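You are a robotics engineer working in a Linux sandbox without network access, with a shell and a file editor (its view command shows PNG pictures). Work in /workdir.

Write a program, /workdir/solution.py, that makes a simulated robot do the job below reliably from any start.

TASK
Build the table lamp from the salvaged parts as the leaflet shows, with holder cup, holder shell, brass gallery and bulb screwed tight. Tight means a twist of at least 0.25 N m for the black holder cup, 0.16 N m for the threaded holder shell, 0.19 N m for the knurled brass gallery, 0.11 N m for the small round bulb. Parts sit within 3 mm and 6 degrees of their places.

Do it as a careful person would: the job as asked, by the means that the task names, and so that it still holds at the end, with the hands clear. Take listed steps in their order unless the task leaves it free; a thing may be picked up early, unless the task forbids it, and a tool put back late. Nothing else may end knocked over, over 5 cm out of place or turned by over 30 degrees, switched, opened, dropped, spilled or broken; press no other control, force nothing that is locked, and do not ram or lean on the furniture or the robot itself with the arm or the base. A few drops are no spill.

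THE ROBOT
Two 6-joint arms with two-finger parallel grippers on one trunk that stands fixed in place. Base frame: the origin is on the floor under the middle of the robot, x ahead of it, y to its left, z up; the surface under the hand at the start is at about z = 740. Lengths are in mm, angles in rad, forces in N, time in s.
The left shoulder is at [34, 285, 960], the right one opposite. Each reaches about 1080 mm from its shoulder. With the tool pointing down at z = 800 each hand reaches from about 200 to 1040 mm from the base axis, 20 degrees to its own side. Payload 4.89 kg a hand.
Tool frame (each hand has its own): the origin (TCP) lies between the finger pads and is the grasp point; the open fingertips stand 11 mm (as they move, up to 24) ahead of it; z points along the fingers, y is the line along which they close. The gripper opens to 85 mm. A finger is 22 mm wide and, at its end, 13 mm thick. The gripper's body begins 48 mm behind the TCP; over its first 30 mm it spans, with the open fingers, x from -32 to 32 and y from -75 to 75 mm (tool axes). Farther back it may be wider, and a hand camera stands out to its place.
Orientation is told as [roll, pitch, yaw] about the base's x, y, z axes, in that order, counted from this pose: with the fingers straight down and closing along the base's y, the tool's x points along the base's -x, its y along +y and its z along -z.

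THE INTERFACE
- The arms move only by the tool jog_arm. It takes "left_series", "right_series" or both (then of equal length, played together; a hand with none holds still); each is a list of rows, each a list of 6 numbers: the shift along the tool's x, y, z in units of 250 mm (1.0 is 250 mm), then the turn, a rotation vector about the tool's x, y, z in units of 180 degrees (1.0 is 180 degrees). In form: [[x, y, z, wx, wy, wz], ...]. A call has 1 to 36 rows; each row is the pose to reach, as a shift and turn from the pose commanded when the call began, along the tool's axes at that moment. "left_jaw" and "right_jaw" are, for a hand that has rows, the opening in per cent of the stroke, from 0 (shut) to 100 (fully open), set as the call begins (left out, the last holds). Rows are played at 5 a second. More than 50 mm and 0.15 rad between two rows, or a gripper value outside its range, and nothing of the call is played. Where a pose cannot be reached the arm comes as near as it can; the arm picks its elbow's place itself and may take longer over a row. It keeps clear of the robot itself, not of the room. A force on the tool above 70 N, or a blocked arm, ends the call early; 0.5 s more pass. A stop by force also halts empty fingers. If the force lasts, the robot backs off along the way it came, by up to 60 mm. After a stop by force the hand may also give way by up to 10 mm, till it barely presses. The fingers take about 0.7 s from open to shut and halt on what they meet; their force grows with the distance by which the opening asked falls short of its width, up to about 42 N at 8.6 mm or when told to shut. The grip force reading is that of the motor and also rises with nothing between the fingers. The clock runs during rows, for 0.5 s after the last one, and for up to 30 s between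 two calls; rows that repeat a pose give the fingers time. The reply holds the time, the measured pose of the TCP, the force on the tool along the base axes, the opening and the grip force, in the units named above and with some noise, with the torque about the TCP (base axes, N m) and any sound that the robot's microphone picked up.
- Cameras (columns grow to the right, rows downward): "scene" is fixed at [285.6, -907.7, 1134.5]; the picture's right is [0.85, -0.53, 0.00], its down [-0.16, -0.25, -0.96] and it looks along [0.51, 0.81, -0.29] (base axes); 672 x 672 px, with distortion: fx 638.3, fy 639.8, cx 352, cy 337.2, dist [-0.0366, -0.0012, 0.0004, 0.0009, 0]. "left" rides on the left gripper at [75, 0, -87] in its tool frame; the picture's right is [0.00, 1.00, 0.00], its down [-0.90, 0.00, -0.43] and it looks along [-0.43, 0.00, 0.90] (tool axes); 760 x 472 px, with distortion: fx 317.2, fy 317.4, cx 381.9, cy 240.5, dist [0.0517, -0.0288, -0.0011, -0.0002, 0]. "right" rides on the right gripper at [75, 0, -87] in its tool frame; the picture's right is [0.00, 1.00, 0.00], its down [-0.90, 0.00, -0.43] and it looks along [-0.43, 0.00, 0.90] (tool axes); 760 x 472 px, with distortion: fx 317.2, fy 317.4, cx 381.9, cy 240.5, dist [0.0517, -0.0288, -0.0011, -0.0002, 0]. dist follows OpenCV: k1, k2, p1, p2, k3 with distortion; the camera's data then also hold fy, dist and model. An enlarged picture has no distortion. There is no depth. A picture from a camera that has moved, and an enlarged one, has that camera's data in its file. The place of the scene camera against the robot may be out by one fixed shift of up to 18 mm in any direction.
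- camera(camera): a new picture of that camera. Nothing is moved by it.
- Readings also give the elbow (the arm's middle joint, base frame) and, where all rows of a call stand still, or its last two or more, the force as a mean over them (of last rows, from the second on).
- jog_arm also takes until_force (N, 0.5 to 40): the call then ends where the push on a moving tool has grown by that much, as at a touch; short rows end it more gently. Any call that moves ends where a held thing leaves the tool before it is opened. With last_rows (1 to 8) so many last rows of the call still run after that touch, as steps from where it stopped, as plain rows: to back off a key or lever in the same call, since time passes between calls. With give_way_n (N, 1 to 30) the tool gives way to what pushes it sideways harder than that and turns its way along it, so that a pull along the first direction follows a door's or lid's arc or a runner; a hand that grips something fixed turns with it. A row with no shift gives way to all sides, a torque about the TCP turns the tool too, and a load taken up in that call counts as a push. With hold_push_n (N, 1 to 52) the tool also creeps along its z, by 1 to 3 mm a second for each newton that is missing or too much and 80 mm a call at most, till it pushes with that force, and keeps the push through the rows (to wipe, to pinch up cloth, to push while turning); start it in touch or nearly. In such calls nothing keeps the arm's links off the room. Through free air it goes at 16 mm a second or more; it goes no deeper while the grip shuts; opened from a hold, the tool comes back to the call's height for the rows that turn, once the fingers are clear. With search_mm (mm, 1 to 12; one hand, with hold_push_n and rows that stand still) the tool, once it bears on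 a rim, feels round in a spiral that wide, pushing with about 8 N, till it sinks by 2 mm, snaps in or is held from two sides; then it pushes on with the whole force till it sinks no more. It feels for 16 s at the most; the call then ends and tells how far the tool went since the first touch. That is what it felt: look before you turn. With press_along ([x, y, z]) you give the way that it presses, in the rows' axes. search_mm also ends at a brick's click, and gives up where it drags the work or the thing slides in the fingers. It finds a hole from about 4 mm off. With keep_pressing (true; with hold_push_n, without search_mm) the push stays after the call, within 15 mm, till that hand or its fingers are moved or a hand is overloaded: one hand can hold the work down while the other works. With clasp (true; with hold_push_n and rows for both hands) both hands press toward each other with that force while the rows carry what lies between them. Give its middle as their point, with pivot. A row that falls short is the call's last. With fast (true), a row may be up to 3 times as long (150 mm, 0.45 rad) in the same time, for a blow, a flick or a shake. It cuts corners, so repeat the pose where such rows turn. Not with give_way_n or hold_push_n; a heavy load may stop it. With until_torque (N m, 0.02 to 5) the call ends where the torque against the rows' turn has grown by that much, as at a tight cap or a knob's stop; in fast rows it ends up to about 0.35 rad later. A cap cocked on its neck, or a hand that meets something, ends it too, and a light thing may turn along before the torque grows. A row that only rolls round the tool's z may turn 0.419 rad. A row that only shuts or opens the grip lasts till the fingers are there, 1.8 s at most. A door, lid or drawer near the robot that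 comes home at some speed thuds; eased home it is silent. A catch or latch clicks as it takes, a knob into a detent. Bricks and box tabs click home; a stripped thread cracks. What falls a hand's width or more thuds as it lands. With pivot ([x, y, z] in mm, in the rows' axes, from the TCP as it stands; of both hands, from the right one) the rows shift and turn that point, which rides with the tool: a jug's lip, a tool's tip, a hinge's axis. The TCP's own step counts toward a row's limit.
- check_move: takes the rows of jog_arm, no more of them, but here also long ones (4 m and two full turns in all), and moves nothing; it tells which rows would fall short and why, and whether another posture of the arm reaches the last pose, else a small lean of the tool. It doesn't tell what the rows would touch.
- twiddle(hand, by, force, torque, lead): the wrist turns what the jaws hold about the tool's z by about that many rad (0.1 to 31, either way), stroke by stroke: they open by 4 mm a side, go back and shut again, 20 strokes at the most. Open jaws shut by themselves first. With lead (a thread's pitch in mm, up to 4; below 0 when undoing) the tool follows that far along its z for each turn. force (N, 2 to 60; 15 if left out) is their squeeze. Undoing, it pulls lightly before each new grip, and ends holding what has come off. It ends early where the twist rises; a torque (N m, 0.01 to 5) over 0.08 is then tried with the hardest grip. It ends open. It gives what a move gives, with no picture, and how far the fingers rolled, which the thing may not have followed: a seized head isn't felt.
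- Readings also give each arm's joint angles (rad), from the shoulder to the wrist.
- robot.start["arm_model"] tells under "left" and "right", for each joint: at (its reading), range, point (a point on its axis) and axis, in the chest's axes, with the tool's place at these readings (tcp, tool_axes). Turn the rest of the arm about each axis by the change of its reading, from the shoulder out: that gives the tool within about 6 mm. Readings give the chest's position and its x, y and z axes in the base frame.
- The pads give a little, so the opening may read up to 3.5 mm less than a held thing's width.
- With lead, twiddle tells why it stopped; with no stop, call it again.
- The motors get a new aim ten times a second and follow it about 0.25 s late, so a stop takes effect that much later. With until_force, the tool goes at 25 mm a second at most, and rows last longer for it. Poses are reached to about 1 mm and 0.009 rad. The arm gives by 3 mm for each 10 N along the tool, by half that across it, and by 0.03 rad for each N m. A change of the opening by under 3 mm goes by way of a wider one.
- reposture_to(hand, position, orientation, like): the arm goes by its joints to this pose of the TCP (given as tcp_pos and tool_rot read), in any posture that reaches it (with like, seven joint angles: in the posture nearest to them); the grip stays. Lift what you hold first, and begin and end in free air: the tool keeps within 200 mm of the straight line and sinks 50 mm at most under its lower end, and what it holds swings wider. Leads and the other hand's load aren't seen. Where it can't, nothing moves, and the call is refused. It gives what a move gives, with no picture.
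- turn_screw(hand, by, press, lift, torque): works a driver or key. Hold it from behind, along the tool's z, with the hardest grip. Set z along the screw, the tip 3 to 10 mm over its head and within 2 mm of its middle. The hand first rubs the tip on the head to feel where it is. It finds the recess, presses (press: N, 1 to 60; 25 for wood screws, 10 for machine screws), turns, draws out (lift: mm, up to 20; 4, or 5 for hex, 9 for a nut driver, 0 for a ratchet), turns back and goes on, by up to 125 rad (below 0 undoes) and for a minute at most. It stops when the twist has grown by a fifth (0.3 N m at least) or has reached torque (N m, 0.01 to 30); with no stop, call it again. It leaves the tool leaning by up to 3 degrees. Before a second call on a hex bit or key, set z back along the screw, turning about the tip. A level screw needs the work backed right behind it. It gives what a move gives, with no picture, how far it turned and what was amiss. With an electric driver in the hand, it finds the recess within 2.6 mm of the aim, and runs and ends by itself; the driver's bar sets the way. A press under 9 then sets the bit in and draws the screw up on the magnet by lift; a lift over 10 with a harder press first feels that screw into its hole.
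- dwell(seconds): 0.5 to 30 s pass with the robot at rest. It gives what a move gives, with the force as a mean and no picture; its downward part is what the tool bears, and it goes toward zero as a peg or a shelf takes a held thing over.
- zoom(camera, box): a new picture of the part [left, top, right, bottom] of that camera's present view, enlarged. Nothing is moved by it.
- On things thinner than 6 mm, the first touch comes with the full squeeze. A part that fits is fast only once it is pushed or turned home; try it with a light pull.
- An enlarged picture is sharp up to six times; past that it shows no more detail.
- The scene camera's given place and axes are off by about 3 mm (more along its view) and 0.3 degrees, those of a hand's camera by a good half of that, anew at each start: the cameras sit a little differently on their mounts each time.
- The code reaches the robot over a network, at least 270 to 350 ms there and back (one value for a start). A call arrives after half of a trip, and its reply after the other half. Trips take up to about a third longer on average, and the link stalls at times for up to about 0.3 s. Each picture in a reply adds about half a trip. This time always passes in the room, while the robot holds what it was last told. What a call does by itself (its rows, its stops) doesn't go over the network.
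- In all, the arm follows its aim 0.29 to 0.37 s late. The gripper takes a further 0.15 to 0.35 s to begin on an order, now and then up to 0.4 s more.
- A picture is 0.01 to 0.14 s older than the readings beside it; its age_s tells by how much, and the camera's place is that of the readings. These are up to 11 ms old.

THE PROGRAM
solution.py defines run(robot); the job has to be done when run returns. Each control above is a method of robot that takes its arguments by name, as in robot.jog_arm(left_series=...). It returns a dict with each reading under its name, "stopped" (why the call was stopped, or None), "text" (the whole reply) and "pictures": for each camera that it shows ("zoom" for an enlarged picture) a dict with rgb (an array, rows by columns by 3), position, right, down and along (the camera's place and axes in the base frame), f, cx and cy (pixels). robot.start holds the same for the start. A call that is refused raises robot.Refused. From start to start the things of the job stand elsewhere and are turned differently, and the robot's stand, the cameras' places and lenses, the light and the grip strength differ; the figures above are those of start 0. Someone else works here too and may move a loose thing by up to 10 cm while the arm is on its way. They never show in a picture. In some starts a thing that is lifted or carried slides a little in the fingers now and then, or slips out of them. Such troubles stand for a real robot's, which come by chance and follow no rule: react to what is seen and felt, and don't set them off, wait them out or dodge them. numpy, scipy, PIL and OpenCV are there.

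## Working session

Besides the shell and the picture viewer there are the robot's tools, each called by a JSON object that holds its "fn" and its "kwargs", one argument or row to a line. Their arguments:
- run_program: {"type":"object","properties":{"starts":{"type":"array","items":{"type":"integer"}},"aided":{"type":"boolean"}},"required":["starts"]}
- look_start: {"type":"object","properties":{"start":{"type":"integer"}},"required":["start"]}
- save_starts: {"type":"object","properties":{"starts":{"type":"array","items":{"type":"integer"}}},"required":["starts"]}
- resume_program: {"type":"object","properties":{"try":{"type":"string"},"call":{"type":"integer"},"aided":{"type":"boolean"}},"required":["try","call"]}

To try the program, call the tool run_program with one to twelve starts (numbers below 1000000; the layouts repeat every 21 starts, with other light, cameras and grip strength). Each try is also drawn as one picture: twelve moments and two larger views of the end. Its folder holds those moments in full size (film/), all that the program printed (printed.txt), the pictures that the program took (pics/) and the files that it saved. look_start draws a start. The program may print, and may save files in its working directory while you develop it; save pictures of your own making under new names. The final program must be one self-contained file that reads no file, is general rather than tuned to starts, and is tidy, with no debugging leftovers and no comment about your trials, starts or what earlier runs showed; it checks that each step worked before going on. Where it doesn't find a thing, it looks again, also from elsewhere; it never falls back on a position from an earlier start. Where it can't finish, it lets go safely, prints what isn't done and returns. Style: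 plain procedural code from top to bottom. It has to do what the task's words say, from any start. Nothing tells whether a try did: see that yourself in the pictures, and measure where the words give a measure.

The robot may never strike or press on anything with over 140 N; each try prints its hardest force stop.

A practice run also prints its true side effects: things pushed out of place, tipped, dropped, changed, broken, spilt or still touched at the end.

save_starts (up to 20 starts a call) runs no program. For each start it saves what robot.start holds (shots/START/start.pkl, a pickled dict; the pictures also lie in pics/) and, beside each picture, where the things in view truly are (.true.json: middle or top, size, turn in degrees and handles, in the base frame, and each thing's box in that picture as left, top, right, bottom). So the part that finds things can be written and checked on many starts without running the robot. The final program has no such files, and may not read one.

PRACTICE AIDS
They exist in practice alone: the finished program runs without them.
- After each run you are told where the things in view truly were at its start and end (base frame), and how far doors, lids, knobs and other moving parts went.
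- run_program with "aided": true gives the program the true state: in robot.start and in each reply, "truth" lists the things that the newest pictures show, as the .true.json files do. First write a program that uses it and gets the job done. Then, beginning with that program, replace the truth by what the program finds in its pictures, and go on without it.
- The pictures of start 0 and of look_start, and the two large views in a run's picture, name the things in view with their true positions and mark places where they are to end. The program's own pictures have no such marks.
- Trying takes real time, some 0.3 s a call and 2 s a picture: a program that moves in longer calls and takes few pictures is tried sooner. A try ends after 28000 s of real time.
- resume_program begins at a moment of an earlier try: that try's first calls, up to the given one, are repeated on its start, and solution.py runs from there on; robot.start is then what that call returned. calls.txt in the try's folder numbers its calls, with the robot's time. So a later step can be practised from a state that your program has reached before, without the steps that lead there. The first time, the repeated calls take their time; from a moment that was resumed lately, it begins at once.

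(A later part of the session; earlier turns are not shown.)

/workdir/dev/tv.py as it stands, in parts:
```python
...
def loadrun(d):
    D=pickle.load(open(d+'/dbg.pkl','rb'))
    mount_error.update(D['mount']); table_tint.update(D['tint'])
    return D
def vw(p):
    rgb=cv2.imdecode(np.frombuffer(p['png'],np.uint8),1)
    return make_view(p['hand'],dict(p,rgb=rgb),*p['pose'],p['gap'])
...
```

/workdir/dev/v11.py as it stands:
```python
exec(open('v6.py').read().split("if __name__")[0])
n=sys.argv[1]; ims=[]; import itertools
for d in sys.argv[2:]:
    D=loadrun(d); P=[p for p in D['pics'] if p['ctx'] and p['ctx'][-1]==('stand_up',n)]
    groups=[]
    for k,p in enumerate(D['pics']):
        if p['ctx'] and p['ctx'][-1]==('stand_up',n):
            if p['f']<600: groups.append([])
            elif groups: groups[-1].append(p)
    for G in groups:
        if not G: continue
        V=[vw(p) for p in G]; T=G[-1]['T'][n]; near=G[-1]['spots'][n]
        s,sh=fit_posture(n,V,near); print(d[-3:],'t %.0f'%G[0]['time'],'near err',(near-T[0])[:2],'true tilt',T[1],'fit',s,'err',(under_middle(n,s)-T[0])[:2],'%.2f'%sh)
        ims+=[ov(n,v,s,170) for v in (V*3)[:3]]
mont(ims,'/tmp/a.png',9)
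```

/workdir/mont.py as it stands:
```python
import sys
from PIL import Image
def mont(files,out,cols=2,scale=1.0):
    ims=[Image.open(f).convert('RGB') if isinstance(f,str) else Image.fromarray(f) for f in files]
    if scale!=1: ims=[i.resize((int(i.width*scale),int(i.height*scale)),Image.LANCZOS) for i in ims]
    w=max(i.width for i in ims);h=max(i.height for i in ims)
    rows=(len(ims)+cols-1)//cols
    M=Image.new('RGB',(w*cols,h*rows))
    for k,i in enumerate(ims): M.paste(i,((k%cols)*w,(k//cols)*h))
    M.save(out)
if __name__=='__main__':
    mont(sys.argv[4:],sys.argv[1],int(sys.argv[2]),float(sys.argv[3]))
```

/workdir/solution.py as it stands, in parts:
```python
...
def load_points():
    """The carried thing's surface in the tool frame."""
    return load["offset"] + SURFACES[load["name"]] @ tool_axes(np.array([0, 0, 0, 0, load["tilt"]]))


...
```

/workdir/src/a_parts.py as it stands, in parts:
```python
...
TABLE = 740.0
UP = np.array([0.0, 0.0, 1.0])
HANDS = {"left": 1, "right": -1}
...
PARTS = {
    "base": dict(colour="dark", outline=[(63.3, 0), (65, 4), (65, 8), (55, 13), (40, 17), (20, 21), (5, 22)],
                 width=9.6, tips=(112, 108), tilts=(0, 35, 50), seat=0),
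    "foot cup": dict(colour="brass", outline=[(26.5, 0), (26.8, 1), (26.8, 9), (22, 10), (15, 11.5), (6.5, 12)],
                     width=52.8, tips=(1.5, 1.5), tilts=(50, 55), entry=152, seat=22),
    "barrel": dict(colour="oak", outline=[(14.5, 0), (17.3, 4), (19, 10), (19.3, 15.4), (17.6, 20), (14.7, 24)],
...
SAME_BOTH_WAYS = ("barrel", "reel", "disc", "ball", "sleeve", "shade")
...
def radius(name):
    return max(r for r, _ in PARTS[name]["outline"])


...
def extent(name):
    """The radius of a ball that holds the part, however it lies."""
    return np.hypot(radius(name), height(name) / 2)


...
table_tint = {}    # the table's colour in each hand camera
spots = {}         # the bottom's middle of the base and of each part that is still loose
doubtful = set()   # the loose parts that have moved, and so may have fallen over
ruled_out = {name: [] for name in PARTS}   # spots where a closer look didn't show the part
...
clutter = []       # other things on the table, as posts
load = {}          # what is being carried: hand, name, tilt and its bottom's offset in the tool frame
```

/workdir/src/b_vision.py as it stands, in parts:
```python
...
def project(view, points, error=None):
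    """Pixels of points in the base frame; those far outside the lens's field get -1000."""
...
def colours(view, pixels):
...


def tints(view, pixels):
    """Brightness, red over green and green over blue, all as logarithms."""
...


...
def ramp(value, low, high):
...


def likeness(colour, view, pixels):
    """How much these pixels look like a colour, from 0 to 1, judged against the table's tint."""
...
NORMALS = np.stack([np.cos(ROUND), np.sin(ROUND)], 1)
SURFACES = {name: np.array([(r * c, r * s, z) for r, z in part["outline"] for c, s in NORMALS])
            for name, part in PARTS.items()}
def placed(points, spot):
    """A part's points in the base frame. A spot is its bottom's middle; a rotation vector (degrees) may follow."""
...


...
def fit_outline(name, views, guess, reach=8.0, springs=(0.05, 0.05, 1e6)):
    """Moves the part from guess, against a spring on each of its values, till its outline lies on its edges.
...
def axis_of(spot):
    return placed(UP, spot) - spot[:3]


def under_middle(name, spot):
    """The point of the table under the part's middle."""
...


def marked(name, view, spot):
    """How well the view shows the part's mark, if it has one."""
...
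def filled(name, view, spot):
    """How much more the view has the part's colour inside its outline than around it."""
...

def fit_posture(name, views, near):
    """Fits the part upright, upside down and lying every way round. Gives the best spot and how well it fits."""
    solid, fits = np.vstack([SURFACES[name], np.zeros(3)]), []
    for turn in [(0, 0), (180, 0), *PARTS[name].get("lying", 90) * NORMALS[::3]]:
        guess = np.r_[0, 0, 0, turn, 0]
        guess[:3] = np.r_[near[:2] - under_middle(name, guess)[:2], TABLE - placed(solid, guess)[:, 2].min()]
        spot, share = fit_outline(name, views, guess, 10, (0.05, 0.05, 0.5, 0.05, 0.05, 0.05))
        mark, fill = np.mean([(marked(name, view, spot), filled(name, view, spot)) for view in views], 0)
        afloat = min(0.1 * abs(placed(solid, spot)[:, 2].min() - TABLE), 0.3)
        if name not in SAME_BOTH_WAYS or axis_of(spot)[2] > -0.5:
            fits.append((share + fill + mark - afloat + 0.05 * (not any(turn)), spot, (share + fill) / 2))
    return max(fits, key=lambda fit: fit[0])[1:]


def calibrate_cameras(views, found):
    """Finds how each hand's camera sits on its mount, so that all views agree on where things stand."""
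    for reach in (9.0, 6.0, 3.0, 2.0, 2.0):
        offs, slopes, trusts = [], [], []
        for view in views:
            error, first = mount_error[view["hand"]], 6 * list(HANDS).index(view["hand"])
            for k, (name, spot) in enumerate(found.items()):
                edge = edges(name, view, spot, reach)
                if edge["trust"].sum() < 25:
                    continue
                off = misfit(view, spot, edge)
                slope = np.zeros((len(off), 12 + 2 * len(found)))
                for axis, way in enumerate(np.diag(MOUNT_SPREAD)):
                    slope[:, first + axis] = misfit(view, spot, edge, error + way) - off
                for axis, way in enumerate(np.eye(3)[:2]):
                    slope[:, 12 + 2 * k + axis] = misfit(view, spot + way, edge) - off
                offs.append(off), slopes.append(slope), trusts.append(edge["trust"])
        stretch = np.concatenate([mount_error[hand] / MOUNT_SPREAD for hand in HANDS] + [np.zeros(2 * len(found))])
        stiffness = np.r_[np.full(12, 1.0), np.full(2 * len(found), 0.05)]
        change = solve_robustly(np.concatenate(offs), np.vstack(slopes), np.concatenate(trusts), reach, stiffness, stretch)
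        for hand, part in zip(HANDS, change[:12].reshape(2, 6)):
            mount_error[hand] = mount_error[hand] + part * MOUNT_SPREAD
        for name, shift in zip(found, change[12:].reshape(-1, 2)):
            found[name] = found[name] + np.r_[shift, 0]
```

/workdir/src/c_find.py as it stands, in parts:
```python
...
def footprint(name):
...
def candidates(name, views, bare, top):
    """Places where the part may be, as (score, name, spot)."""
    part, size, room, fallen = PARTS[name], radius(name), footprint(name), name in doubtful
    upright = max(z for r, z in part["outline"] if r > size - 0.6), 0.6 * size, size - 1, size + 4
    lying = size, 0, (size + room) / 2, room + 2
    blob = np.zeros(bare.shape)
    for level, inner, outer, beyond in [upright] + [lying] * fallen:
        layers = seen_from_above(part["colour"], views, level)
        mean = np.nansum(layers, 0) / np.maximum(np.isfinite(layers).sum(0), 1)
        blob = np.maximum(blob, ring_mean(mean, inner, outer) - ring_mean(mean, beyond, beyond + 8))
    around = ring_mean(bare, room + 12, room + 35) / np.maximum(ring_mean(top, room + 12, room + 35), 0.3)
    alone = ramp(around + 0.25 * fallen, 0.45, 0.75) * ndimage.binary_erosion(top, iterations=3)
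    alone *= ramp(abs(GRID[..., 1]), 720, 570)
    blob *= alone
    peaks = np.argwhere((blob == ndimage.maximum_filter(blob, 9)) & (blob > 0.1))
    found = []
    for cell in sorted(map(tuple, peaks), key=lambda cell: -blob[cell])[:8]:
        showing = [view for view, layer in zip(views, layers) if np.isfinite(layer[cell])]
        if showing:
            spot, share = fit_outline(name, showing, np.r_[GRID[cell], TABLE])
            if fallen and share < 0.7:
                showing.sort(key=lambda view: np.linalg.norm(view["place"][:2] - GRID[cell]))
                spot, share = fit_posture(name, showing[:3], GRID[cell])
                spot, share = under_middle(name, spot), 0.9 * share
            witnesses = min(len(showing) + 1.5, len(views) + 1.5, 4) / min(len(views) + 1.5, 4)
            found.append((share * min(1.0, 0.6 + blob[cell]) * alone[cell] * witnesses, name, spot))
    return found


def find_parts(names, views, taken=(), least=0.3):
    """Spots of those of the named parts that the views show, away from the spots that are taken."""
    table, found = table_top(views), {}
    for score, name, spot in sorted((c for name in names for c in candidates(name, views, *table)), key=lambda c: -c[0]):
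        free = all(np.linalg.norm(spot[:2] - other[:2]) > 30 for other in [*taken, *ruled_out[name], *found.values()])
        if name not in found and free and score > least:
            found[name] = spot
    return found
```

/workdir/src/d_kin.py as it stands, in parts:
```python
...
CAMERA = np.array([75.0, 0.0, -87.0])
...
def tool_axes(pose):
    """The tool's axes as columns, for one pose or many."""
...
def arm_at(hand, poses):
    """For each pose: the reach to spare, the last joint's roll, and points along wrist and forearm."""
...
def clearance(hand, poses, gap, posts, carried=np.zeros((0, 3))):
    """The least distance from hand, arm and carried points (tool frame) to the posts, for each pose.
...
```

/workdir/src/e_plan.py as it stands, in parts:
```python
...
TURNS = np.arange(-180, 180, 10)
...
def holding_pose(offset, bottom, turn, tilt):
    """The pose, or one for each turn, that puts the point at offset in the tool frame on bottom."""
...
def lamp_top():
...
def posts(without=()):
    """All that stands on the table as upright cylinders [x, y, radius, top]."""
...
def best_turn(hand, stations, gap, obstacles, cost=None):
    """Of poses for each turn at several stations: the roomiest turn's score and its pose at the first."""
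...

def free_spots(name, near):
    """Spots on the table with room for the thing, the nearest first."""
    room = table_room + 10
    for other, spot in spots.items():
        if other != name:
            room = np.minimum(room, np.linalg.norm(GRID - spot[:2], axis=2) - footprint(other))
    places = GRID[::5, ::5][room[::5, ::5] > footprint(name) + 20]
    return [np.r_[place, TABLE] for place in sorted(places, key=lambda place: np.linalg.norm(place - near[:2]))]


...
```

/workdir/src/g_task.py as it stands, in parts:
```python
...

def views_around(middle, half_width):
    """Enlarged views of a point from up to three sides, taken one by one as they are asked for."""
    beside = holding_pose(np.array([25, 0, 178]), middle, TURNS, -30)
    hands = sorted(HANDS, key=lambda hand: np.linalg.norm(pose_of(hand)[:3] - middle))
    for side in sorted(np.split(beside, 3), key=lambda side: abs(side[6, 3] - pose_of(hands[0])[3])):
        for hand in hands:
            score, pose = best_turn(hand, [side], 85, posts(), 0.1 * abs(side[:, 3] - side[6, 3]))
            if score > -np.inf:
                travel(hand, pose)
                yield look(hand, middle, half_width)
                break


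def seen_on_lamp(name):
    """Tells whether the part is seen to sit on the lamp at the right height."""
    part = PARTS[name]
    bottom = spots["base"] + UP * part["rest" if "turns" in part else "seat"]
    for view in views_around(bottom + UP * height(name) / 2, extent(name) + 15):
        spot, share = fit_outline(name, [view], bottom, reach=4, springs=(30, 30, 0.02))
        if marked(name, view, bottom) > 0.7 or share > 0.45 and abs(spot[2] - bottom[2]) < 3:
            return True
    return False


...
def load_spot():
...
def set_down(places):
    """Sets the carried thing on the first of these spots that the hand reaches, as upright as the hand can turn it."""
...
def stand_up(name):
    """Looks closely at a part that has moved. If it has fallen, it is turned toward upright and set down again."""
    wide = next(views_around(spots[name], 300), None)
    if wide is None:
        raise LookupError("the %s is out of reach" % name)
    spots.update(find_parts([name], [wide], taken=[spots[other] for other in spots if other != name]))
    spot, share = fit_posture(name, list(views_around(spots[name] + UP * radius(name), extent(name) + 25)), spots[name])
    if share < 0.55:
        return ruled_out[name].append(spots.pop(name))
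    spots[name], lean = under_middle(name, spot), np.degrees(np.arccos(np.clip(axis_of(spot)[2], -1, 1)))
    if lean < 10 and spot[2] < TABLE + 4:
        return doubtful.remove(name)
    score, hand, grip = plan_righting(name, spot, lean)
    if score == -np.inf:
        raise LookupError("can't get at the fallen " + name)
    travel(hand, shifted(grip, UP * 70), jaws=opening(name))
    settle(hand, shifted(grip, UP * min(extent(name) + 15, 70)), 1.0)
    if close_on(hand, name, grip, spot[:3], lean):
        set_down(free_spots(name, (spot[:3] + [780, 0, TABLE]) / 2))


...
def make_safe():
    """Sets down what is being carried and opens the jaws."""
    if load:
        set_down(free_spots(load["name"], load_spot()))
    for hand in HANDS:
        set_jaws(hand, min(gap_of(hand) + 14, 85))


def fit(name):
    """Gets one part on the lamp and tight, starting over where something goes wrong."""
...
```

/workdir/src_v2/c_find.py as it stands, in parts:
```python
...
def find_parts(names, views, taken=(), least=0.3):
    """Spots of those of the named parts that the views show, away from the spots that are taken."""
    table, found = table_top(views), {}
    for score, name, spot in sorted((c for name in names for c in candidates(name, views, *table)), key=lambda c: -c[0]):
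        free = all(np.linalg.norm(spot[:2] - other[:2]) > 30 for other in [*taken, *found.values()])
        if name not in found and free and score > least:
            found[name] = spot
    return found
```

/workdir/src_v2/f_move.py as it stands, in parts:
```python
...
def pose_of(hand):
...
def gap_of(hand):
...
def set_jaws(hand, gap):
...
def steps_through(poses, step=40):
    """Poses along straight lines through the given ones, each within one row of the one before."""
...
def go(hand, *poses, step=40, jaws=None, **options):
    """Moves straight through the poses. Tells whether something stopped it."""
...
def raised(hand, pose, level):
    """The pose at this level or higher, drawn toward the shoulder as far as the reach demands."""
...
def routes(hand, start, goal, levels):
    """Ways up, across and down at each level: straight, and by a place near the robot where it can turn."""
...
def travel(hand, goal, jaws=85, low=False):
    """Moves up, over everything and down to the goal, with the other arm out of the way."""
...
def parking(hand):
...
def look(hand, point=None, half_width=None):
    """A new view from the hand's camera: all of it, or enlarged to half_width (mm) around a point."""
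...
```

View /tmp/a.png

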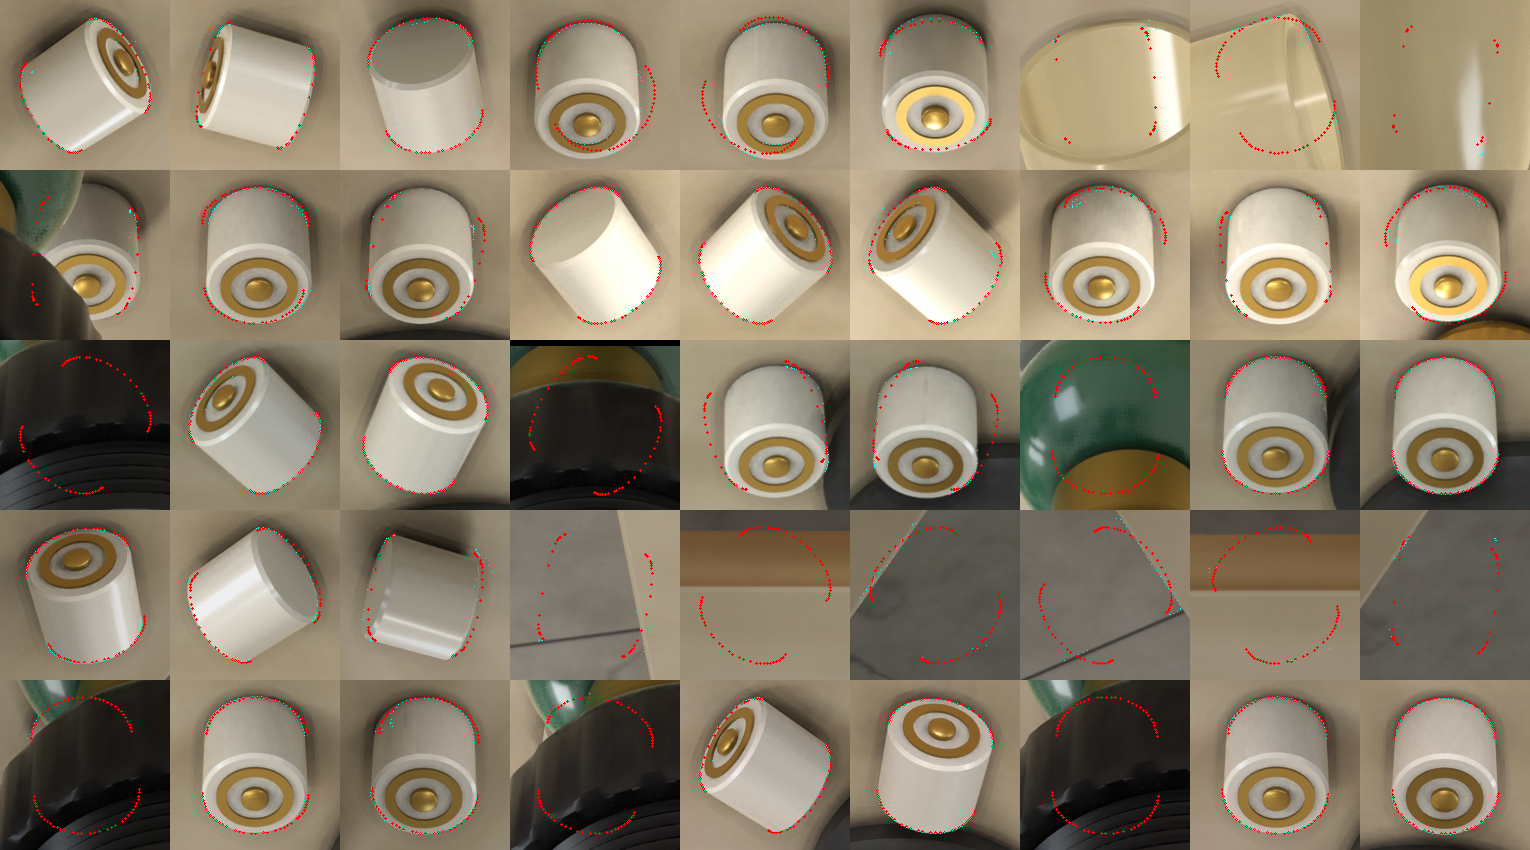

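```bash
cd /workdir; awk '$1>=1743 && $1<=1800' runs/016_start111/log.txt | sed 's/  */ /g' | cut -c1-150 | head -50; echo; awk '$1>=2376' runs/016_start112/log.txt | sed 's/  */ /g' | grep -v "camera\|_jaw=100" | cut -c1-170 | head -70
```

```text
1743.7 #728 r 20 right_jaw=100.0 [ 816. -174.6 920. 119.9 -30.2] F [ 0.8 0.7 -0.9] Tz 0.03 gap 85.4 
1743.7 #729 zoom right pic 154
1743.7 > fit_posture (insert, ({..}, {..}, {..}), [ 782.2 -117.3 740. ]) 
1743.7 < fit_posture ([ 769.3 -118.1 754.4 -6.5 93.3 7.8], 0.57)
1743.7 > plan_righting (insert, [ 769.3 -118.1 754.4 -6.5 93.3 7.8], 93.44) 
1743.7 < plan_righting (-11.41, right, [ 799.5 -114.1 769.7 179.1 -15. ])
1751.8 #730 r 15 right_jaw=56.59 [ 798.8 -115.5 838.9 179. -15.1] F [0.2 0.7 0. ] Tz -0.02 gap 48.0 
1753.0 #731 r 1 [ 798.2 -113.7 804.4 179. -15.1] F [ 0.5 -0.8 0.8] Tz 0.04 gap 48.0 
1754.1 #732 r 1 [ 800. -114.7 804.3 179. -15. ] F [ 0.1 -0.5 -0.9] Tz 0.03 gap 48.0 
1754.1 > close_on (right, insert, [ 799.5 -114.1 769.7 179.1 -15. ], [ 769.3 -118.1 754.4], 93.44) 
1756.4 #733 r 1 until_force=8 [ 800.4 -114.1 773.1 179. -14.9] F [ 0.3 -0.9 0.3] Tz -0.04 gap 48.0 
1757.6 #734 r 1 [ 799.6 -113.6 769.6 179. -15.1] F [-0.3 0.2 0.2] Tz 0.02 gap 48.0 
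1759.4 #735 r 1 right_jaw=0.0 [ 799.6 -113.5 769.6 179. -15.1] F [ 0.1 -0.2 1.3] Tz 0.0 gap 29.0 
1759.4 T insert [ 782. -113. 740.] tilt 0 yaw -170.0 inhand [-12.7 -0.2 20.6]
1759.4 < close_on True
1759.4 > set_down (([820. -80. 740.], [ 820. -100. 740.], [ 780. -120. 740.], [840. -60. 740.], [ 800. -120. 740.], [840. -40. 740.], [840. -80. 740.]
1761.1 #736 r 2 [ 799.9 -113.1 784.8 179. -15.1] F [-0.7 0.2 -0.5] Tz 0.01 gap 29.0 
1761.1 T insert [ 782. -113. 755.] tilt 0 yaw -170.0 inhand [-12.9 0.2 20.9]
1766.5 #737 r 20 [ 719.6 -182.5 792.6 54.9 -0.2] F [ 0.1 0. -0.6] Tz 0.0 gap 29.0 
1766.5 T insert [ 727. -172. 753.] tilt 18 yaw 67.0 inhand [-12.8 0.1 22.6]
1771.7 #738 r 21 [ 720.6 -181.5 791.4 -82.5 0.1] F [0.3 0.4 0.1] Tz -0.02 gap 29.0 
1771.7 T insert [ 722. -194. 751.] tilt 19 yaw -71.0 inhand [-12.6 -0.2 22.4]
1775.7 #739 r 15 [ 816.7 -93. 792.5 -110.3 65.1] F [ 0.7 0.4 -0.4] Tz -0.02 gap 29.0 
1775.7 T insert [822. -79. 753.] tilt 84 yaw -49.0 inhand [-12.3 0.2 22.2]
1778.2 #740 r 9 until_force=6 [ 814.9 -92.6 776.6 -110.3 65.1] F [0.2 1. 1.9] Tz -0.01 gap 29.0 ose now lies on the row's line, as far along as the to
1778.2 T insert [820. -78. 737.] tilt 84 yaw -48.0 inhand [-12.2 -0.3 22.7]
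1778.2 > let_go (right, insert, 766.00) 
1779.8 #741 r 1 right_jaw=49.53 [ 814.9 -92.6 776.6 -109.7 65.1] F [-0.3 -0.8 -0.5] Tz 0.01 gap 41.9 
1779.8 T insert [820. -79. 737.] tilt 90 yaw -20.0 inhand [-13.5 0.2 22.3]
1781.3 #742 r 3 [ 800.9 -129.3 795.5 -109.7 65.1] F [ 0.2 -0.2 0.8] Tz 0.05 gap 41.9 
1782.5 #743 r 1 [ 801.6 -130.6 795.6 -109.7 65.1] F [-0.6 0.3 -0.2] Tz 0.0 gap 41.9 
1782.5 > fetch (insert) 
1782.5 > stand_up (insert) 
1788.8 #744 r 20 right_jaw=100.0 [ 768.2 -44.4 1028.8 -82.2 -23.6] F [ 0. 0.3 -0.1] Tz 0.01 gap 85.0 
1791.7 #745 r 5 right_jaw=100.0 [808.9 -13.6 907.4 -80. -30. ] F [-0.1 0.8 1.2] Tz 0.01 gap 85.0 
1791.7 #746 zoom right pic 155
1791.7 > find_parts ((insert), ({..})) {taken ([727.7 -24.8 740. ], [798. 160. 740.], [ 858. -407. 
1791.7 < find_parts {insert [820.5 -81.5 740. ]}
1791.7 EXC RuntimeError('there is no clear way for the right arm') 
1791.7 > make_safe () 
1797.8 #747 l 1 left_jaw=100.0 [ 479.2 480.4 1099.9 0.1 0.2] F [-1.1 0.8 1.3] Tz 0.03 gap 84.9 
1799.0 #748 r 1 right_jaw=100.0 [808.8 -13.7 907.5 -80. -30. ] F [-0.6 0.3 -0.5] Tz 0.0 gap 85.0 
1799.0 > fetch (insert) 
1799.0 > stand_up (insert) 
1799.0 EXC RuntimeError('there is no clear way for the right arm') 
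1799.0 > make_safe () 

2376.6 #974 l 2 [800.2 41. 974.5 125.2 -0. ] F [ 0.1 0.6 -0.3] Tz 0.04 gap 70.2 
2376.6 > fetch (bulb) 
2376.6 > stand_up (bulb) 
2380.7 #976 zoom left pic 205
2380.7 > find_parts ((bulb), ({..})) {taken ([800.9 41.6 740. ], [ 864.7 -101.9 740. ])} 
2380.7 < find_parts {bulb [922.5 261.9 740. ]}
2389.0 #978 zoom left pic 206
2394.1 #980 zoom left pic 207
2399.6 #982 zoom left pic 208
2399.6 > fit_posture (bulb, ({..}, {..}, {..}), [922.5 261.9 740. ]) 
2399.6 < fit_posture ([936.4 313.1 752.5 75.3 -20.5 0. ], 0.81)
2399.6 > plan_righting (bulb, [936.4 313.1 752.5 75.3 -20.5 0. ], 78.05) 
2399.6 < plan_righting (27.85, left, [924. 267.3 776.2 74.8 -20. ])
2408.5 #983 l 20 left_jaw=73.41 [ 905.9 288.5 1010.1 26.5 -23.1] F [-0.4 0. 0.3] Tz 0.0 gap 63.0 
2412.2 #984 l 13 left_jaw=73.41 [924.4 268.1 846.3 75. -20.4] F [-0.7 0. -0.2] Tz 0.01 gap 63.0 
2413.5 #985 l 1 [923.1 266.8 833.2 74.9 -19.9] F [ 0.2 0.5 -0.1] Tz 0.01 gap 63.0 
2414.8 #986 l 1 [924.1 267.2 834.2 74.9 -19.9] F [-0.7 0.1 -0.2] Tz -0.01 gap 63.0 
2414.8 > close_on (left, bulb, [924. 267.3 776.2 74.8 -20. ], [936.4 313.1 752.5], 78.05) 
2418.1 #987 l 2 until_force=8 [924. 267.9 777. 74.4 -19.9] F [-0.6 0.4 -0.4] Tz -0.02 gap 63.0 
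2420.5 #988 l 1 left_jaw=0.0 [923.9 267.8 777. 74.4 -19.9] F [-0.2 -0.2 0.2] Tz 0.0 gap 44.0 
2420.5 < close_on True
2420.5 > set_down (([860. 160. 740.], [880. 160. 740.], [860. 180. 740.], [840. 180. 740.], [880. 180. 740.], [900. 160. 740.], [860. 200. 740.], [820. 180. 740.], [900 
2422.2 #989 l 2 [923.9 267.9 792.6 74.4 -19.9] F [-0.1 0.3 -0.4] Tz -0.01 gap 44.0 
2422.2 T bulb [927. 278. 737.] tilt 79 yaw 171.0 inhand [-3.6 -0.3 21.1]
2427.2 #990 l 19 [862.2 172.5 786.2 90.2 58.9] F [-1.3 -1.5 26.1] Tz -0.06 gap 43.1 
2427.2 T bulb [860. 158. 735.] tilt 11 yaw -147.0 inhand [-1.2 2.3 17.7]
2428.7 #991 l 12 until_force=6 [862.6 173.2 785.5 90.2 58.8] F [0. 0.6 3.2] Tz 0.02 gap 43.1 ose now lies on the row's line, as far along as the tool got 
2428.7 T bulb [860. 159. 734.] tilt 14 yaw -146.0 inhand [-0.8 2.6 17.1]
2428.7 > let_go (left, bulb, 812.41) 
2430.4 #992 l 1 left_jaw=66.35 [861.2 174. 785.1 90.2 57.9] F [-0.2 -0.6 -0.9] Tz 0.0 gap 56.9 
2430.4 T bulb [840. 121. 721.] tilt 78 yaw 19.0 inhand [ 5.7 21. 58.9]
2432.1 #993 l 3 [861.1 211.8 809.3 90.3 57.7] F [-0.4 -1.2 0.2] Tz 0.0 gap 56.9 
2432.1 T bulb [842. 122. 721.] tilt 78 yaw 18.0 
2433.5 #994 l 2 [861.1 211.6 837. 90.3 57.8] F [-0.4 -0.3 0.4] Tz -0.03 gap 56.9 
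2433.5 > fetch (bulb) 
2433.5 > stand_up (bulb) 
2441.0 #997 zoom left pic 209
2441.0 > find_parts ((bulb), ({..})) {taken ([800.9 41.6 740. ], [ 864.7 -101.9 740. ])} 
2441.0 < find_parts {bulb [842.4 123.2 740. ]}
2446.4 #999 zoom left pic 210
2451.7 #1001 zoom left pic 211
2460.7 #1004 zoom left pic 212
2460.7 > fit_posture (bulb, ({..}, {..}, {..}), [842.4 123.2 740. ]) 
2460.7 < fit_posture ([824.4 153.5 752.8 68.4 38.5 -0.6], 0.52)
2460.7 > seen_on_lamp (bulb) 
2466.6 #1006 zoom left pic 213
2466.6 fit bulb [800.9 41.6 920.9] moved [-0. 0. -8.1] share 0.02 ERR [-41.1 -80.4 199.9]
2471.7 #1008 zoom left pic 214
2471.7 fit bulb [800.9 41.6 936.5] moved [ 0. -0. 7.5] share 0.01 ERR [-41.1 -80.4 215.5]
2480.7 #1011 zoom right pic 215
2480.7 fit bulb [800.9 41.6 929. ] moved [0. 0. 0.] share 0.00 ERR [-41.1 -80.4 208. ]
2480.7 < seen_on_lamp False
2480.7 > fetch (bulb) 
2480.7 > survey (0) 
2544.1 > find_parts ((base, bulb, shade), ({..}, {..}, {..}, {..}, {..}, {..}, {..}, {..}, {..}, {..})) 
2544.1 < find_parts {base [801.1 41.5 740. ], shade [ 864.7 -101.4 740. ], bulb [1170. 204.4 740. ]}
2544.1 > stand_up (bulb) 
2544.1 EXC LookupError('the bulb is out of reach') Traceback (most recent call last):
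 File "solution.py", line 1208, in g
 try: r=f(*a,**k)
 ~^^^^^^^^
 File "solution.py", line 981, in stand_up
 raise LookupError("the %s is out of reach" % name)
LookupError: the bulb is out of reach
2544.1 > make_safe () 
```

```bash
cd /workdir/dev; python3 v11.py bulb ../runs/016_start112; cp /tmp/a.png /tmp/b.png; python3 v11.py shell ../runs/016_start11[23]; python3 -c "
import cv2,numpy as np
a=cv2.imread('/tmp/a.png');b=cv2.imread('/tmp/b.png'); w=max(a.shape[1],b.shape[1]); p=lambda x:np.pad(x,((0,0),(0,w-x.shape[1]),(0,0))); cv2.imwrite('/tmp/a.png',np.vstack([p(b),p(a)]))"
```

```text
112 t 2389 near err [ -4.47 -16.09] true tilt 78 fit [936.46 313.06 752.46  75.24 -20.42  -0.15] err [0.13 0.9 ] 0.82
112 t 2446 near err [0.36 1.25] true tilt 78 fit [824.47 153.54 752.85  68.41  38.46  -0.56] err [-0.33  0.51] 0.52
112 t 1966 near err [-0.78 -1.58] true tilt 96 fit [721.6  353.93 764.84 -46.35  82.94   0.91] err [0.28 0.48] 0.87
112 t 2030 near err [ 0.19 -0.47] true tilt 0 fit [761.22 179.86 740.73   0.15  -0.08  -0.87] err [ 0.19 -0.2 ] 0.85
113 t 2030 near err [ 0.19 -1.  ] true tilt 96 fit [795.57  87.78 763.79 -54.05 -79.11  -7.9 ] err [-0.23 -0.99] 0.73
113 t 2101 near err [-1. -1.] true tilt 0 fit [799.53  80.82 739.73   0.88  -0.76  -1.02] err [-1.72 -0.48] 0.51
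113 t 2236 near err [ 229.02 -260.29] true tilt 0 fit [1029.43 -174.32  742.24   -4.75    5.74   -0.74] err [ 230.37 -253.74] 0.40
113 t 2355 near err [-79.13 -78.75] true tilt 0 fit [702.63   6.23 760.98  41.56  71.07  -0.48] err [-81.9 -84.5] 0.29
113 t 2481 near err [ -81.85 -114.98] true tilt 0 fit [ 737.47  -30.89  753.3     2.73 -117.68    2.38] err [ -80.59 -112.85] 0.34
113 t 2784 near err [   1.16 -125.52] true tilt 0 fit [821.53 -20.6  762.27  57.93 -68.3   -6.89] err [   4.91 -112.92] 0.24
```

View /tmp/a.png

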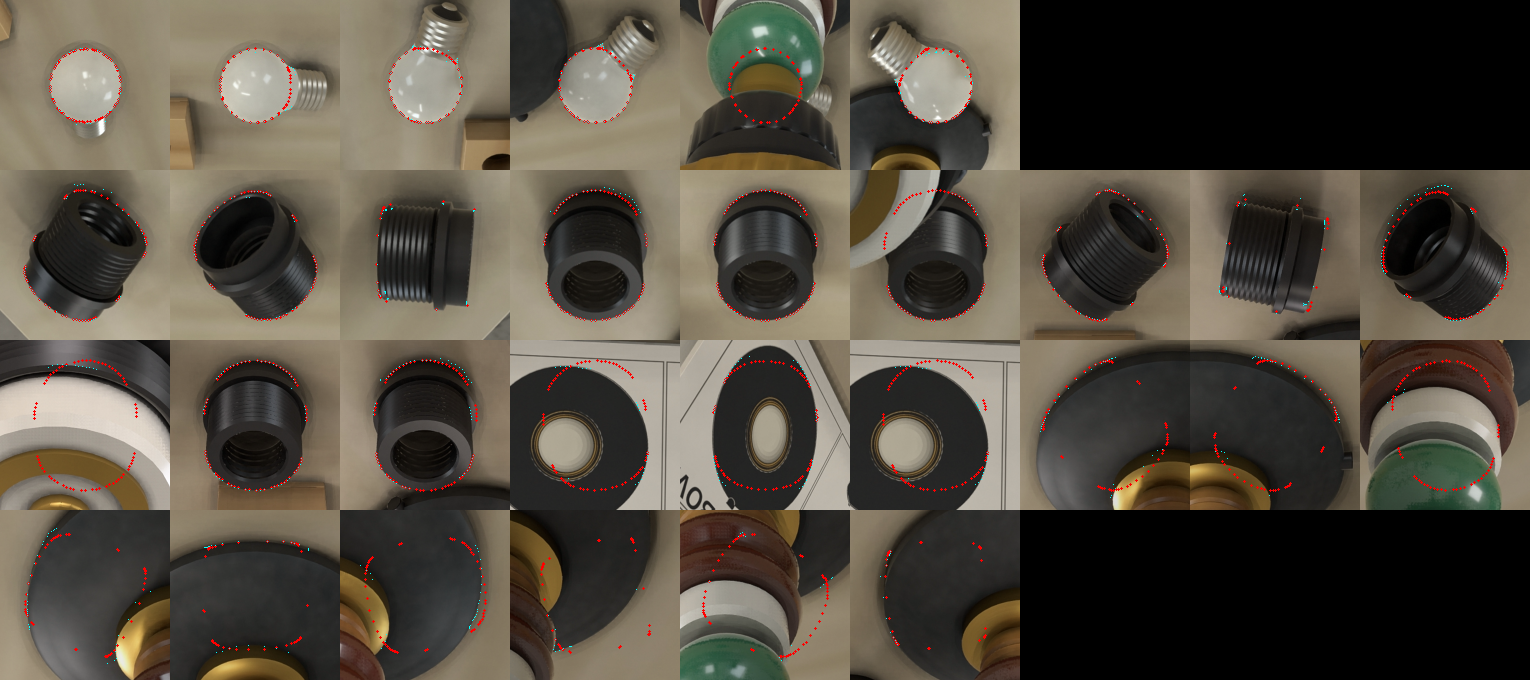

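```bash
cd /workdir/dev; cat > t7.py <<'E'
exec(open('tv.py').read())
D=loadrun('../runs/016_start111'); p=D['pics'][155]; spots.update(p['spots']); clutter[:]=D['clutter']; doubtful.update(['insert','shell','gallery','bulb','shade'])
start=np.array([808.8,-13.7,907.5,-80,-30]); goal=parking('right'); hand='right'; P=posts(); print(P[:16])
print(clearance(hand,np.array([start,goal]),85,P), arm_at(hand,start)[:2])
for r in routes(hand,start,goal,TABLE+lamp_top()+np.array([60,25,110])):
    path=steps_through([start,*r],20); c=clearance(hand,path,85,P); print(r[0],c.min().round(1),path[c.argmin()])
E
python3 t7.py
cat > v12.py <<'E'
exec(open('tv.py').read())
ims=[]
for d in sorted(glob.glob('/workdir/runs/015_*'))+['../runs/016_start112']:
    D=loadrun(d)
    for p in [p for p in D['pics'] if p['ctx'] and (p['ctx'][0]==('data','bulb') or p['ctx'][-1]==('stand_up','bulb') and p['f']>600)][:2]:
        v=vw(p); c=project(v,(p['T']['bulb'][0]*[1,1,0]+UP*760)[None])[0]; g=np.stack(np.meshgrid(np.arange(-180,180,2.),np.arange(-180,180,2.)),-1)+c
        l,r,y=np.moveaxis(tints(v,g)-table_tint[v['hand']],-1,0)
        ims+=[colours(v,g).clip(0,255).astype(np.uint8)]+[np.dstack([x*255]*3).astype(np.uint8) for x in (likeness('white',v,g),1-likeness('table',v,g),ramp(y,-.015,-.045))]
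mont(ims,'/tmp/a.png',8)
E
python3 v12.py
```

```text
[[ 727.73  -24.81   65.    762.  ]
 [ 798.04  159.96   29.95  799.9 ]
 [ 858.03 -407.3    30.07  800.14]
 [ 871.31   53.6    42.53  825.06]
 [ 877.22 -234.47   49.2   838.41]
 [ 820.    -80.     19.85  779.7 ]
 [ 727.73  -24.81    5.    892.  ]
 [ 727.73  -24.81   26.8   782.  ]
 [ 727.73  -24.81   19.3   806.  ]
 [ 727.73  -24.81   25.3   834.  ]
 [ 727.73  -24.81   20.    848.  ]
 [ 727.73  -24.81   19.2   875.45]
 [ 727.73  -24.81   11.    890.  ]
 [ 727.73  -24.81   20.4   919.  ]
 [ 896.     88.     10.    775.  ]
 [ 912.     72.     10.    775.  ]]
[  5.89 144.  ] (np.float64(9.022129512675178), np.float64(-109.71840977707618))
[773.64 -32.78 979.   -80.   -30.  ] -1.5 [801.77 -17.52 921.8  -80.   -30.  ]
[773.64 -32.78 979.   -80.   -30.  ] -1.5 [801.77 -17.52 921.8  -80.   -30.  ]
[773.64 -32.78 979.   -80.   -30.  ] -1.5 [801.77 -17.52 921.8  -80.   -30.  ]
[773.64 -32.78 979.   -80.   -30.  ] -1.5 [801.77 -17.52 921.8  -80.   -30.  ]
[773.64 -32.78 979.   -80.   -30.  ] -1.5 [801.77 -17.52 921.8  -80.   -30.  ]
[782.43 -28.01 944.   -80.   -30.  ] -3.2 [800.01 -18.47 919.67 -80.   -30.  ]
[782.43 -28.01 944.   -80.   -30.  ] -3.2 [800.01 -18.47 919.67 -80.   -30.  ]
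[782.43 -28.01 944.   -80.   -30.  ] -3.2 [800.01 -18.47 919.67 -80.   -30.  ]
[782.43 -28.01 944.   -80.   -30.  ] -3.2 [800.01 -18.47 919.67 -80.   -30.  ]
[782.43 -28.01 944.   -80.   -30.  ] -3.2 [800.01 -18.47 919.67 -80.   -30.  ]
[ 764.85  -37.55 1029.    -80.    -30.  ] -0.7 [802.52 -17.11 924.86 -80.   -30.  ]
[ 764.85  -37.55 1029.    -80.    -30.  ] -0.7 [802.52 -17.11 924.86 -80.   -30.  ]
[ 764.85  -37.55 1029.    -80.    -30.  ] -0.7 [802.52 -17.11 924.86 -80.   -30.  ]
[ 764.85  -37.55 1029.    -80.    -30.  ] -0.7 [802.52 -17.11 924.86 -80.   -30.  ]
[ 764.85  -37.55 1029.    -80.    -30.  ] -0.7 [802.52 -17.11 924.86 -80.   -30.  ]
```

View /tmp/a.png

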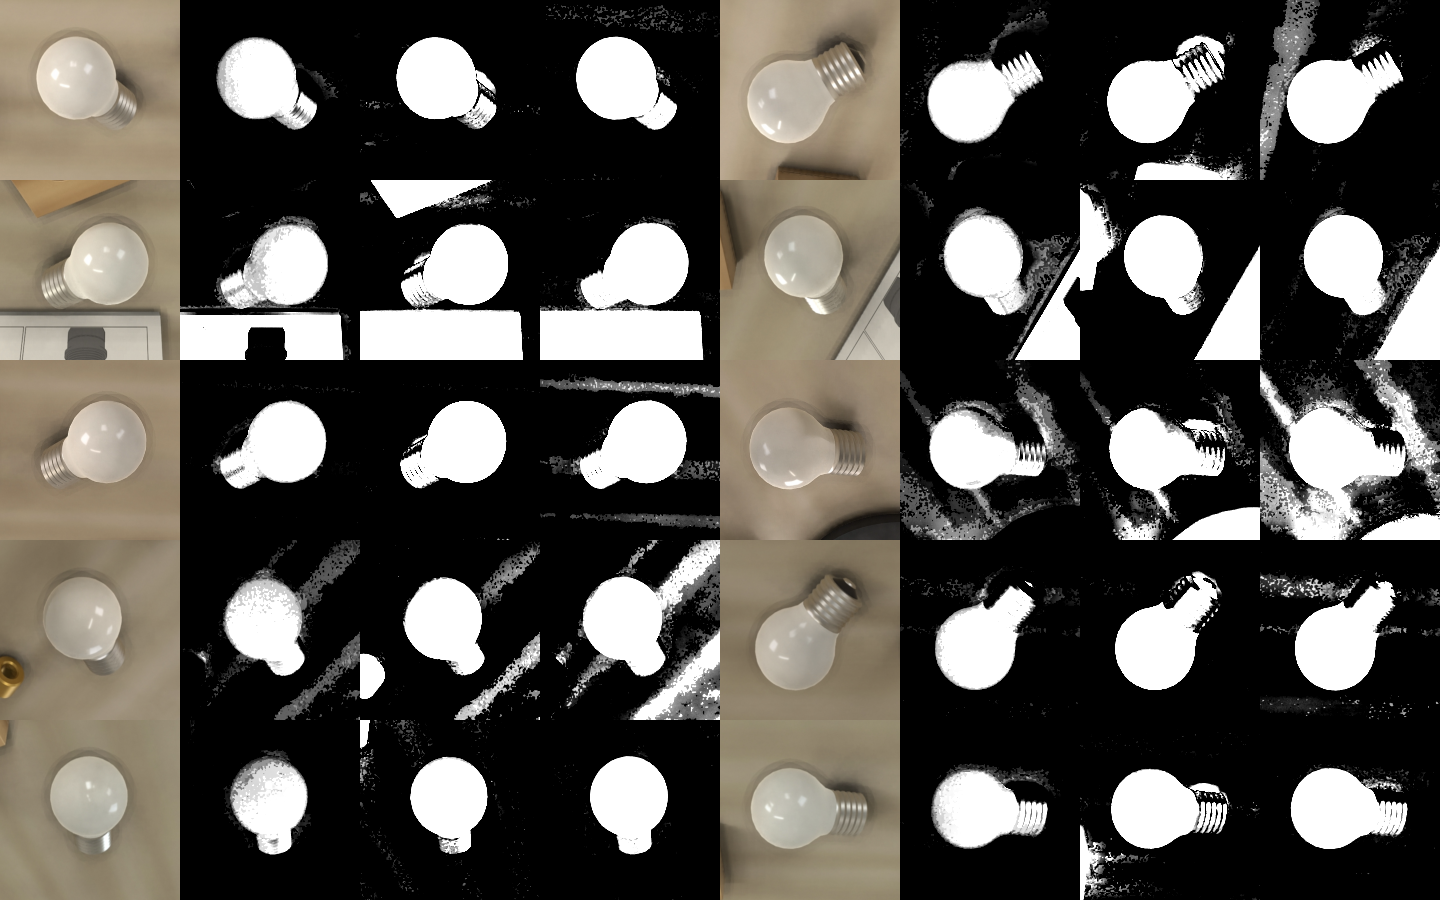

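```bash
cd /workdir && python3 - <<'E'
def sub(p,a,b):
    s=open('src/'+p).read(); assert s.count(a)==1,(p,a,s.count(a)); open('src/'+p,'w').write(s.replace(a,b))
old=open('src/b_vision.py').read(); old=old[old.index("def fit_posture"):old.index("def calibrate_cameras")]
sub('b_vision.py',old,'''def solid(name):
    """The part's surface and the middle of its bottom, which the bulb's outline leaves out."""
    return np.vstack([np.zeros(3), SURFACES[name]])


def fit_posture(name, views, near):
    """Fits the part upright, upside down and lying every way round. Gives the best spot and how well it fits."""
    lying = PARTS[name]["lying"] * NORMALS if "lying" in PARTS[name] else 90 * NORMALS[::3]
    fits = []
    for rank, turn in enumerate([(0, 0), (180, 0), *lying]):
        guess = np.r_[0, 0, 0, turn, 0]
        guess[:3] = np.r_[near[:2] - under_middle(name, guess)[:2], TABLE - placed(solid(name), guess)[:, 2].min()]
        stiffness = 1e3 if rank < 2 or "lying" in PARTS[name] else 0.05
        spot, share = fit_outline(name, views, guess, 10, (0.05, 0.05, 0.5) + (stiffness,) * 3)
        mark, fill = np.mean([(marked(name, view, spot), filled(name, view, spot)) for view in views], 0)
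        afloat = min(0.1 * abs(placed(solid(name), spot)[:, 2].min() - TABLE), 0.3)
        if name not in SAME_BOTH_WAYS or axis_of(spot)[2] > -0.5:
            fits.append((share + fill + mark - afloat + 0.05 * (rank == 0), spot, (share + fill) / 2))
    return max(fits, key=lambda fit: fit[0])[1:]


''')
sub('f_move.py','load["offset"] + SURFACES[load["name"]] @','load["offset"] + solid(load["name"]) @')
sub('c_find.py','''            found.append((share * min(1.0, 0.6 + blob[cell]) * alone[cell] * witnesses, name, spot))''','''            misses = sum(np.linalg.norm(spot - other) < 15 for other in ruled_out[name])
            found.append((share * min(1.0, 0.6 + blob[cell]) * alone[cell] * witnesses * 0.7 ** misses, name, spot))''')
sub('c_find.py',"*taken, *ruled_out[name], *found","*taken, *found")
sub('e_plan.py','def free_spots(name, near):','def free_spots(name, near, margin=20):')
sub('e_plan.py','footprint(name) + 20]','footprint(name) + margin]')
old=open('src/g_task.py').read(); old=old[old.index("def views_around"):old.index("def seen_on_lamp")]
sub('g_task.py',old,'''def hidden_by_lamp(middle, half_width, poses):
    """For each pose, whether the lamp stands between the camera and a place beside the lamp."""
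    sight = middle + np.multiply.outer(np.linspace(0, 1, 20), poses[:, :3] + tool_axes(poses) @ CAMERA - middle)
    beside = np.linalg.norm(sight[..., :2] - spots["base"][:2], axis=2)
    return ((beside < np.minimum(half_width + 10, beside[0] - 5)) & (sight[..., 2] < TABLE + lamp_top() + 20)).any(0)


def views_around(middle, half_width):
    """Enlarged views of a point from up to three sides, taken one by one as they are asked for."""
    beside = holding_pose(np.array([25, 0, 178]), middle, TURNS, -30)
    hands = sorted(HANDS, key=lambda hand: np.linalg.norm(pose_of(hand)[:3] - middle))
    for side in sorted(np.split(beside, 3), key=lambda side: abs(side[6, 3] - pose_of(hands[0])[3])):
        cost = np.where(hidden_by_lamp(middle, half_width, side), np.inf, 0.1 * abs(side[:, 3] - side[6, 3]))
        plans = [(*best_turn(hand, [side], 85, posts(), cost), hand) for hand in hands]
        score, pose, hand = max(plans, key=lambda plan: plan[0] + 10 * (plan[2] == hands[0]))
        if score > 10:
            travel(hand, pose)
            yield look(hand, middle, half_width)


''')
sub('g_task.py','''    wide = next(views_around(spots[name], 300), None)
    if wide is None:
        raise LookupError("the %s is out of reach" % name)
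    spots.update(find_parts([name], [wide], taken=[spots[other] for other in spots if other != name]))
    spot, share = fit_posture(name, list(views_around(spots[name] + UP * radius(name), extent(name) + 25)), spots[name])
    if share < 0.55:
''','''    views = list(views_around(spots[name] + UP * radius(name), extent(name) + 25))
    spot, share = fit_posture(name, views, spots[name]) if views else (None, 0)
    if share < 0.5:
''')
sub('g_task.py','''        set_down(free_spots(name, (spot[:3] + [780, 0, TABLE]) / 2))''','''        inward = (spot[:3] + [780, 0, TABLE]) / 2
        set_down(free_spots(name, inward, 70) + free_spots(name, inward))''')
sub('g_task.py','''    """Sets down what is being carried and opens the jaws."""
    if load:
        set_down(free_spots(load["name"], load_spot()))
    for hand in HANDS:
        set_jaws(hand, min(gap_of(hand) + 14, 85))
''','''    """Sets down what is being carried, opens the jaws and lifts the hands gently clear of the lamp."""
    if load:
        set_down(free_spots(load["name"], load_spot()))
    for hand in HANDS:
        set_jaws(hand, min(gap_of(hand) + 14, 85))
        go(hand, raised(hand, pose_of(hand), TABLE + lamp_top() + 40), until_force=6)
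''')
E
cd dev; cat > v13.py <<'E'
exec(open('v6.py').read().split("if __name__")[0])
ims=[]
for mark in [("white",9,17),("white",12,14),("white",12,8),("white",13,22)]:
  PARTS['bulb']['mark']=mark; out=[]
  for d in sorted(glob.glob('/workdir/runs/015_*'))+['../runs/016_start112']:
    D=loadrun(d); P=[p for p in D['pics'] if p['ctx'] and (p['ctx'][0]==('data','bulb') or p['ctx'][-1]==('stand_up','bulb') and p['f']>600)][:3]; V=[vw(p) for p in P]
    s,sh=fit_posture('bulb',V,P[-1]['T']['bulb'][0]); a=axis_of(s); out.append('%.0f (%.2f)'%(np.degrees(np.arctan2(a[1],a[0]))%360,sh))
    if mark[2]==14:
      for v in (V*2)[:3]:
        m=project(v,placed(np.array([(r*c,r*q,z) for r,z in ((13,3),(13,20)) for c,q in NORMALS[::3]]),s)); c=project(v,placed(UP*30,s)[None])[0]; k=.6; im=cv2.warpAffine((v['rgb']//64).astype(np.uint8),np.array([[k,0,100-k*c[0]],[0,k,100-k*c[1]]]),(200,200))
        for p in m: cv2.circle(im,tuple(((p-c)*k+100).round().astype(int).tolist()),0,(255,0,0),-1)
        ims.append(im)
  print(mark,out)
mont(ims,'/tmp/a.png',6)
E
OMP_NUM_THREADS=1 python3 v13.py
```

```text
('white', 9, 17) ['210 (0.87)', '130 (0.80)', '130 (0.81)', '320 (0.75)', '250 (0.82)']
('white', 12, 14) ['205 (0.87)', '130 (0.80)', '130 (0.81)', '320 (0.75)', '260 (0.82)']
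('white', 12, 8) ['210 (0.87)', '130 (0.80)', '140 (0.81)', '320 (0.75)', '255 (0.82)']
('white', 13, 22) ['195 (0.87)', '130 (0.80)', '140 (0.81)', '305 (0.76)', '265 (0.82)']
```

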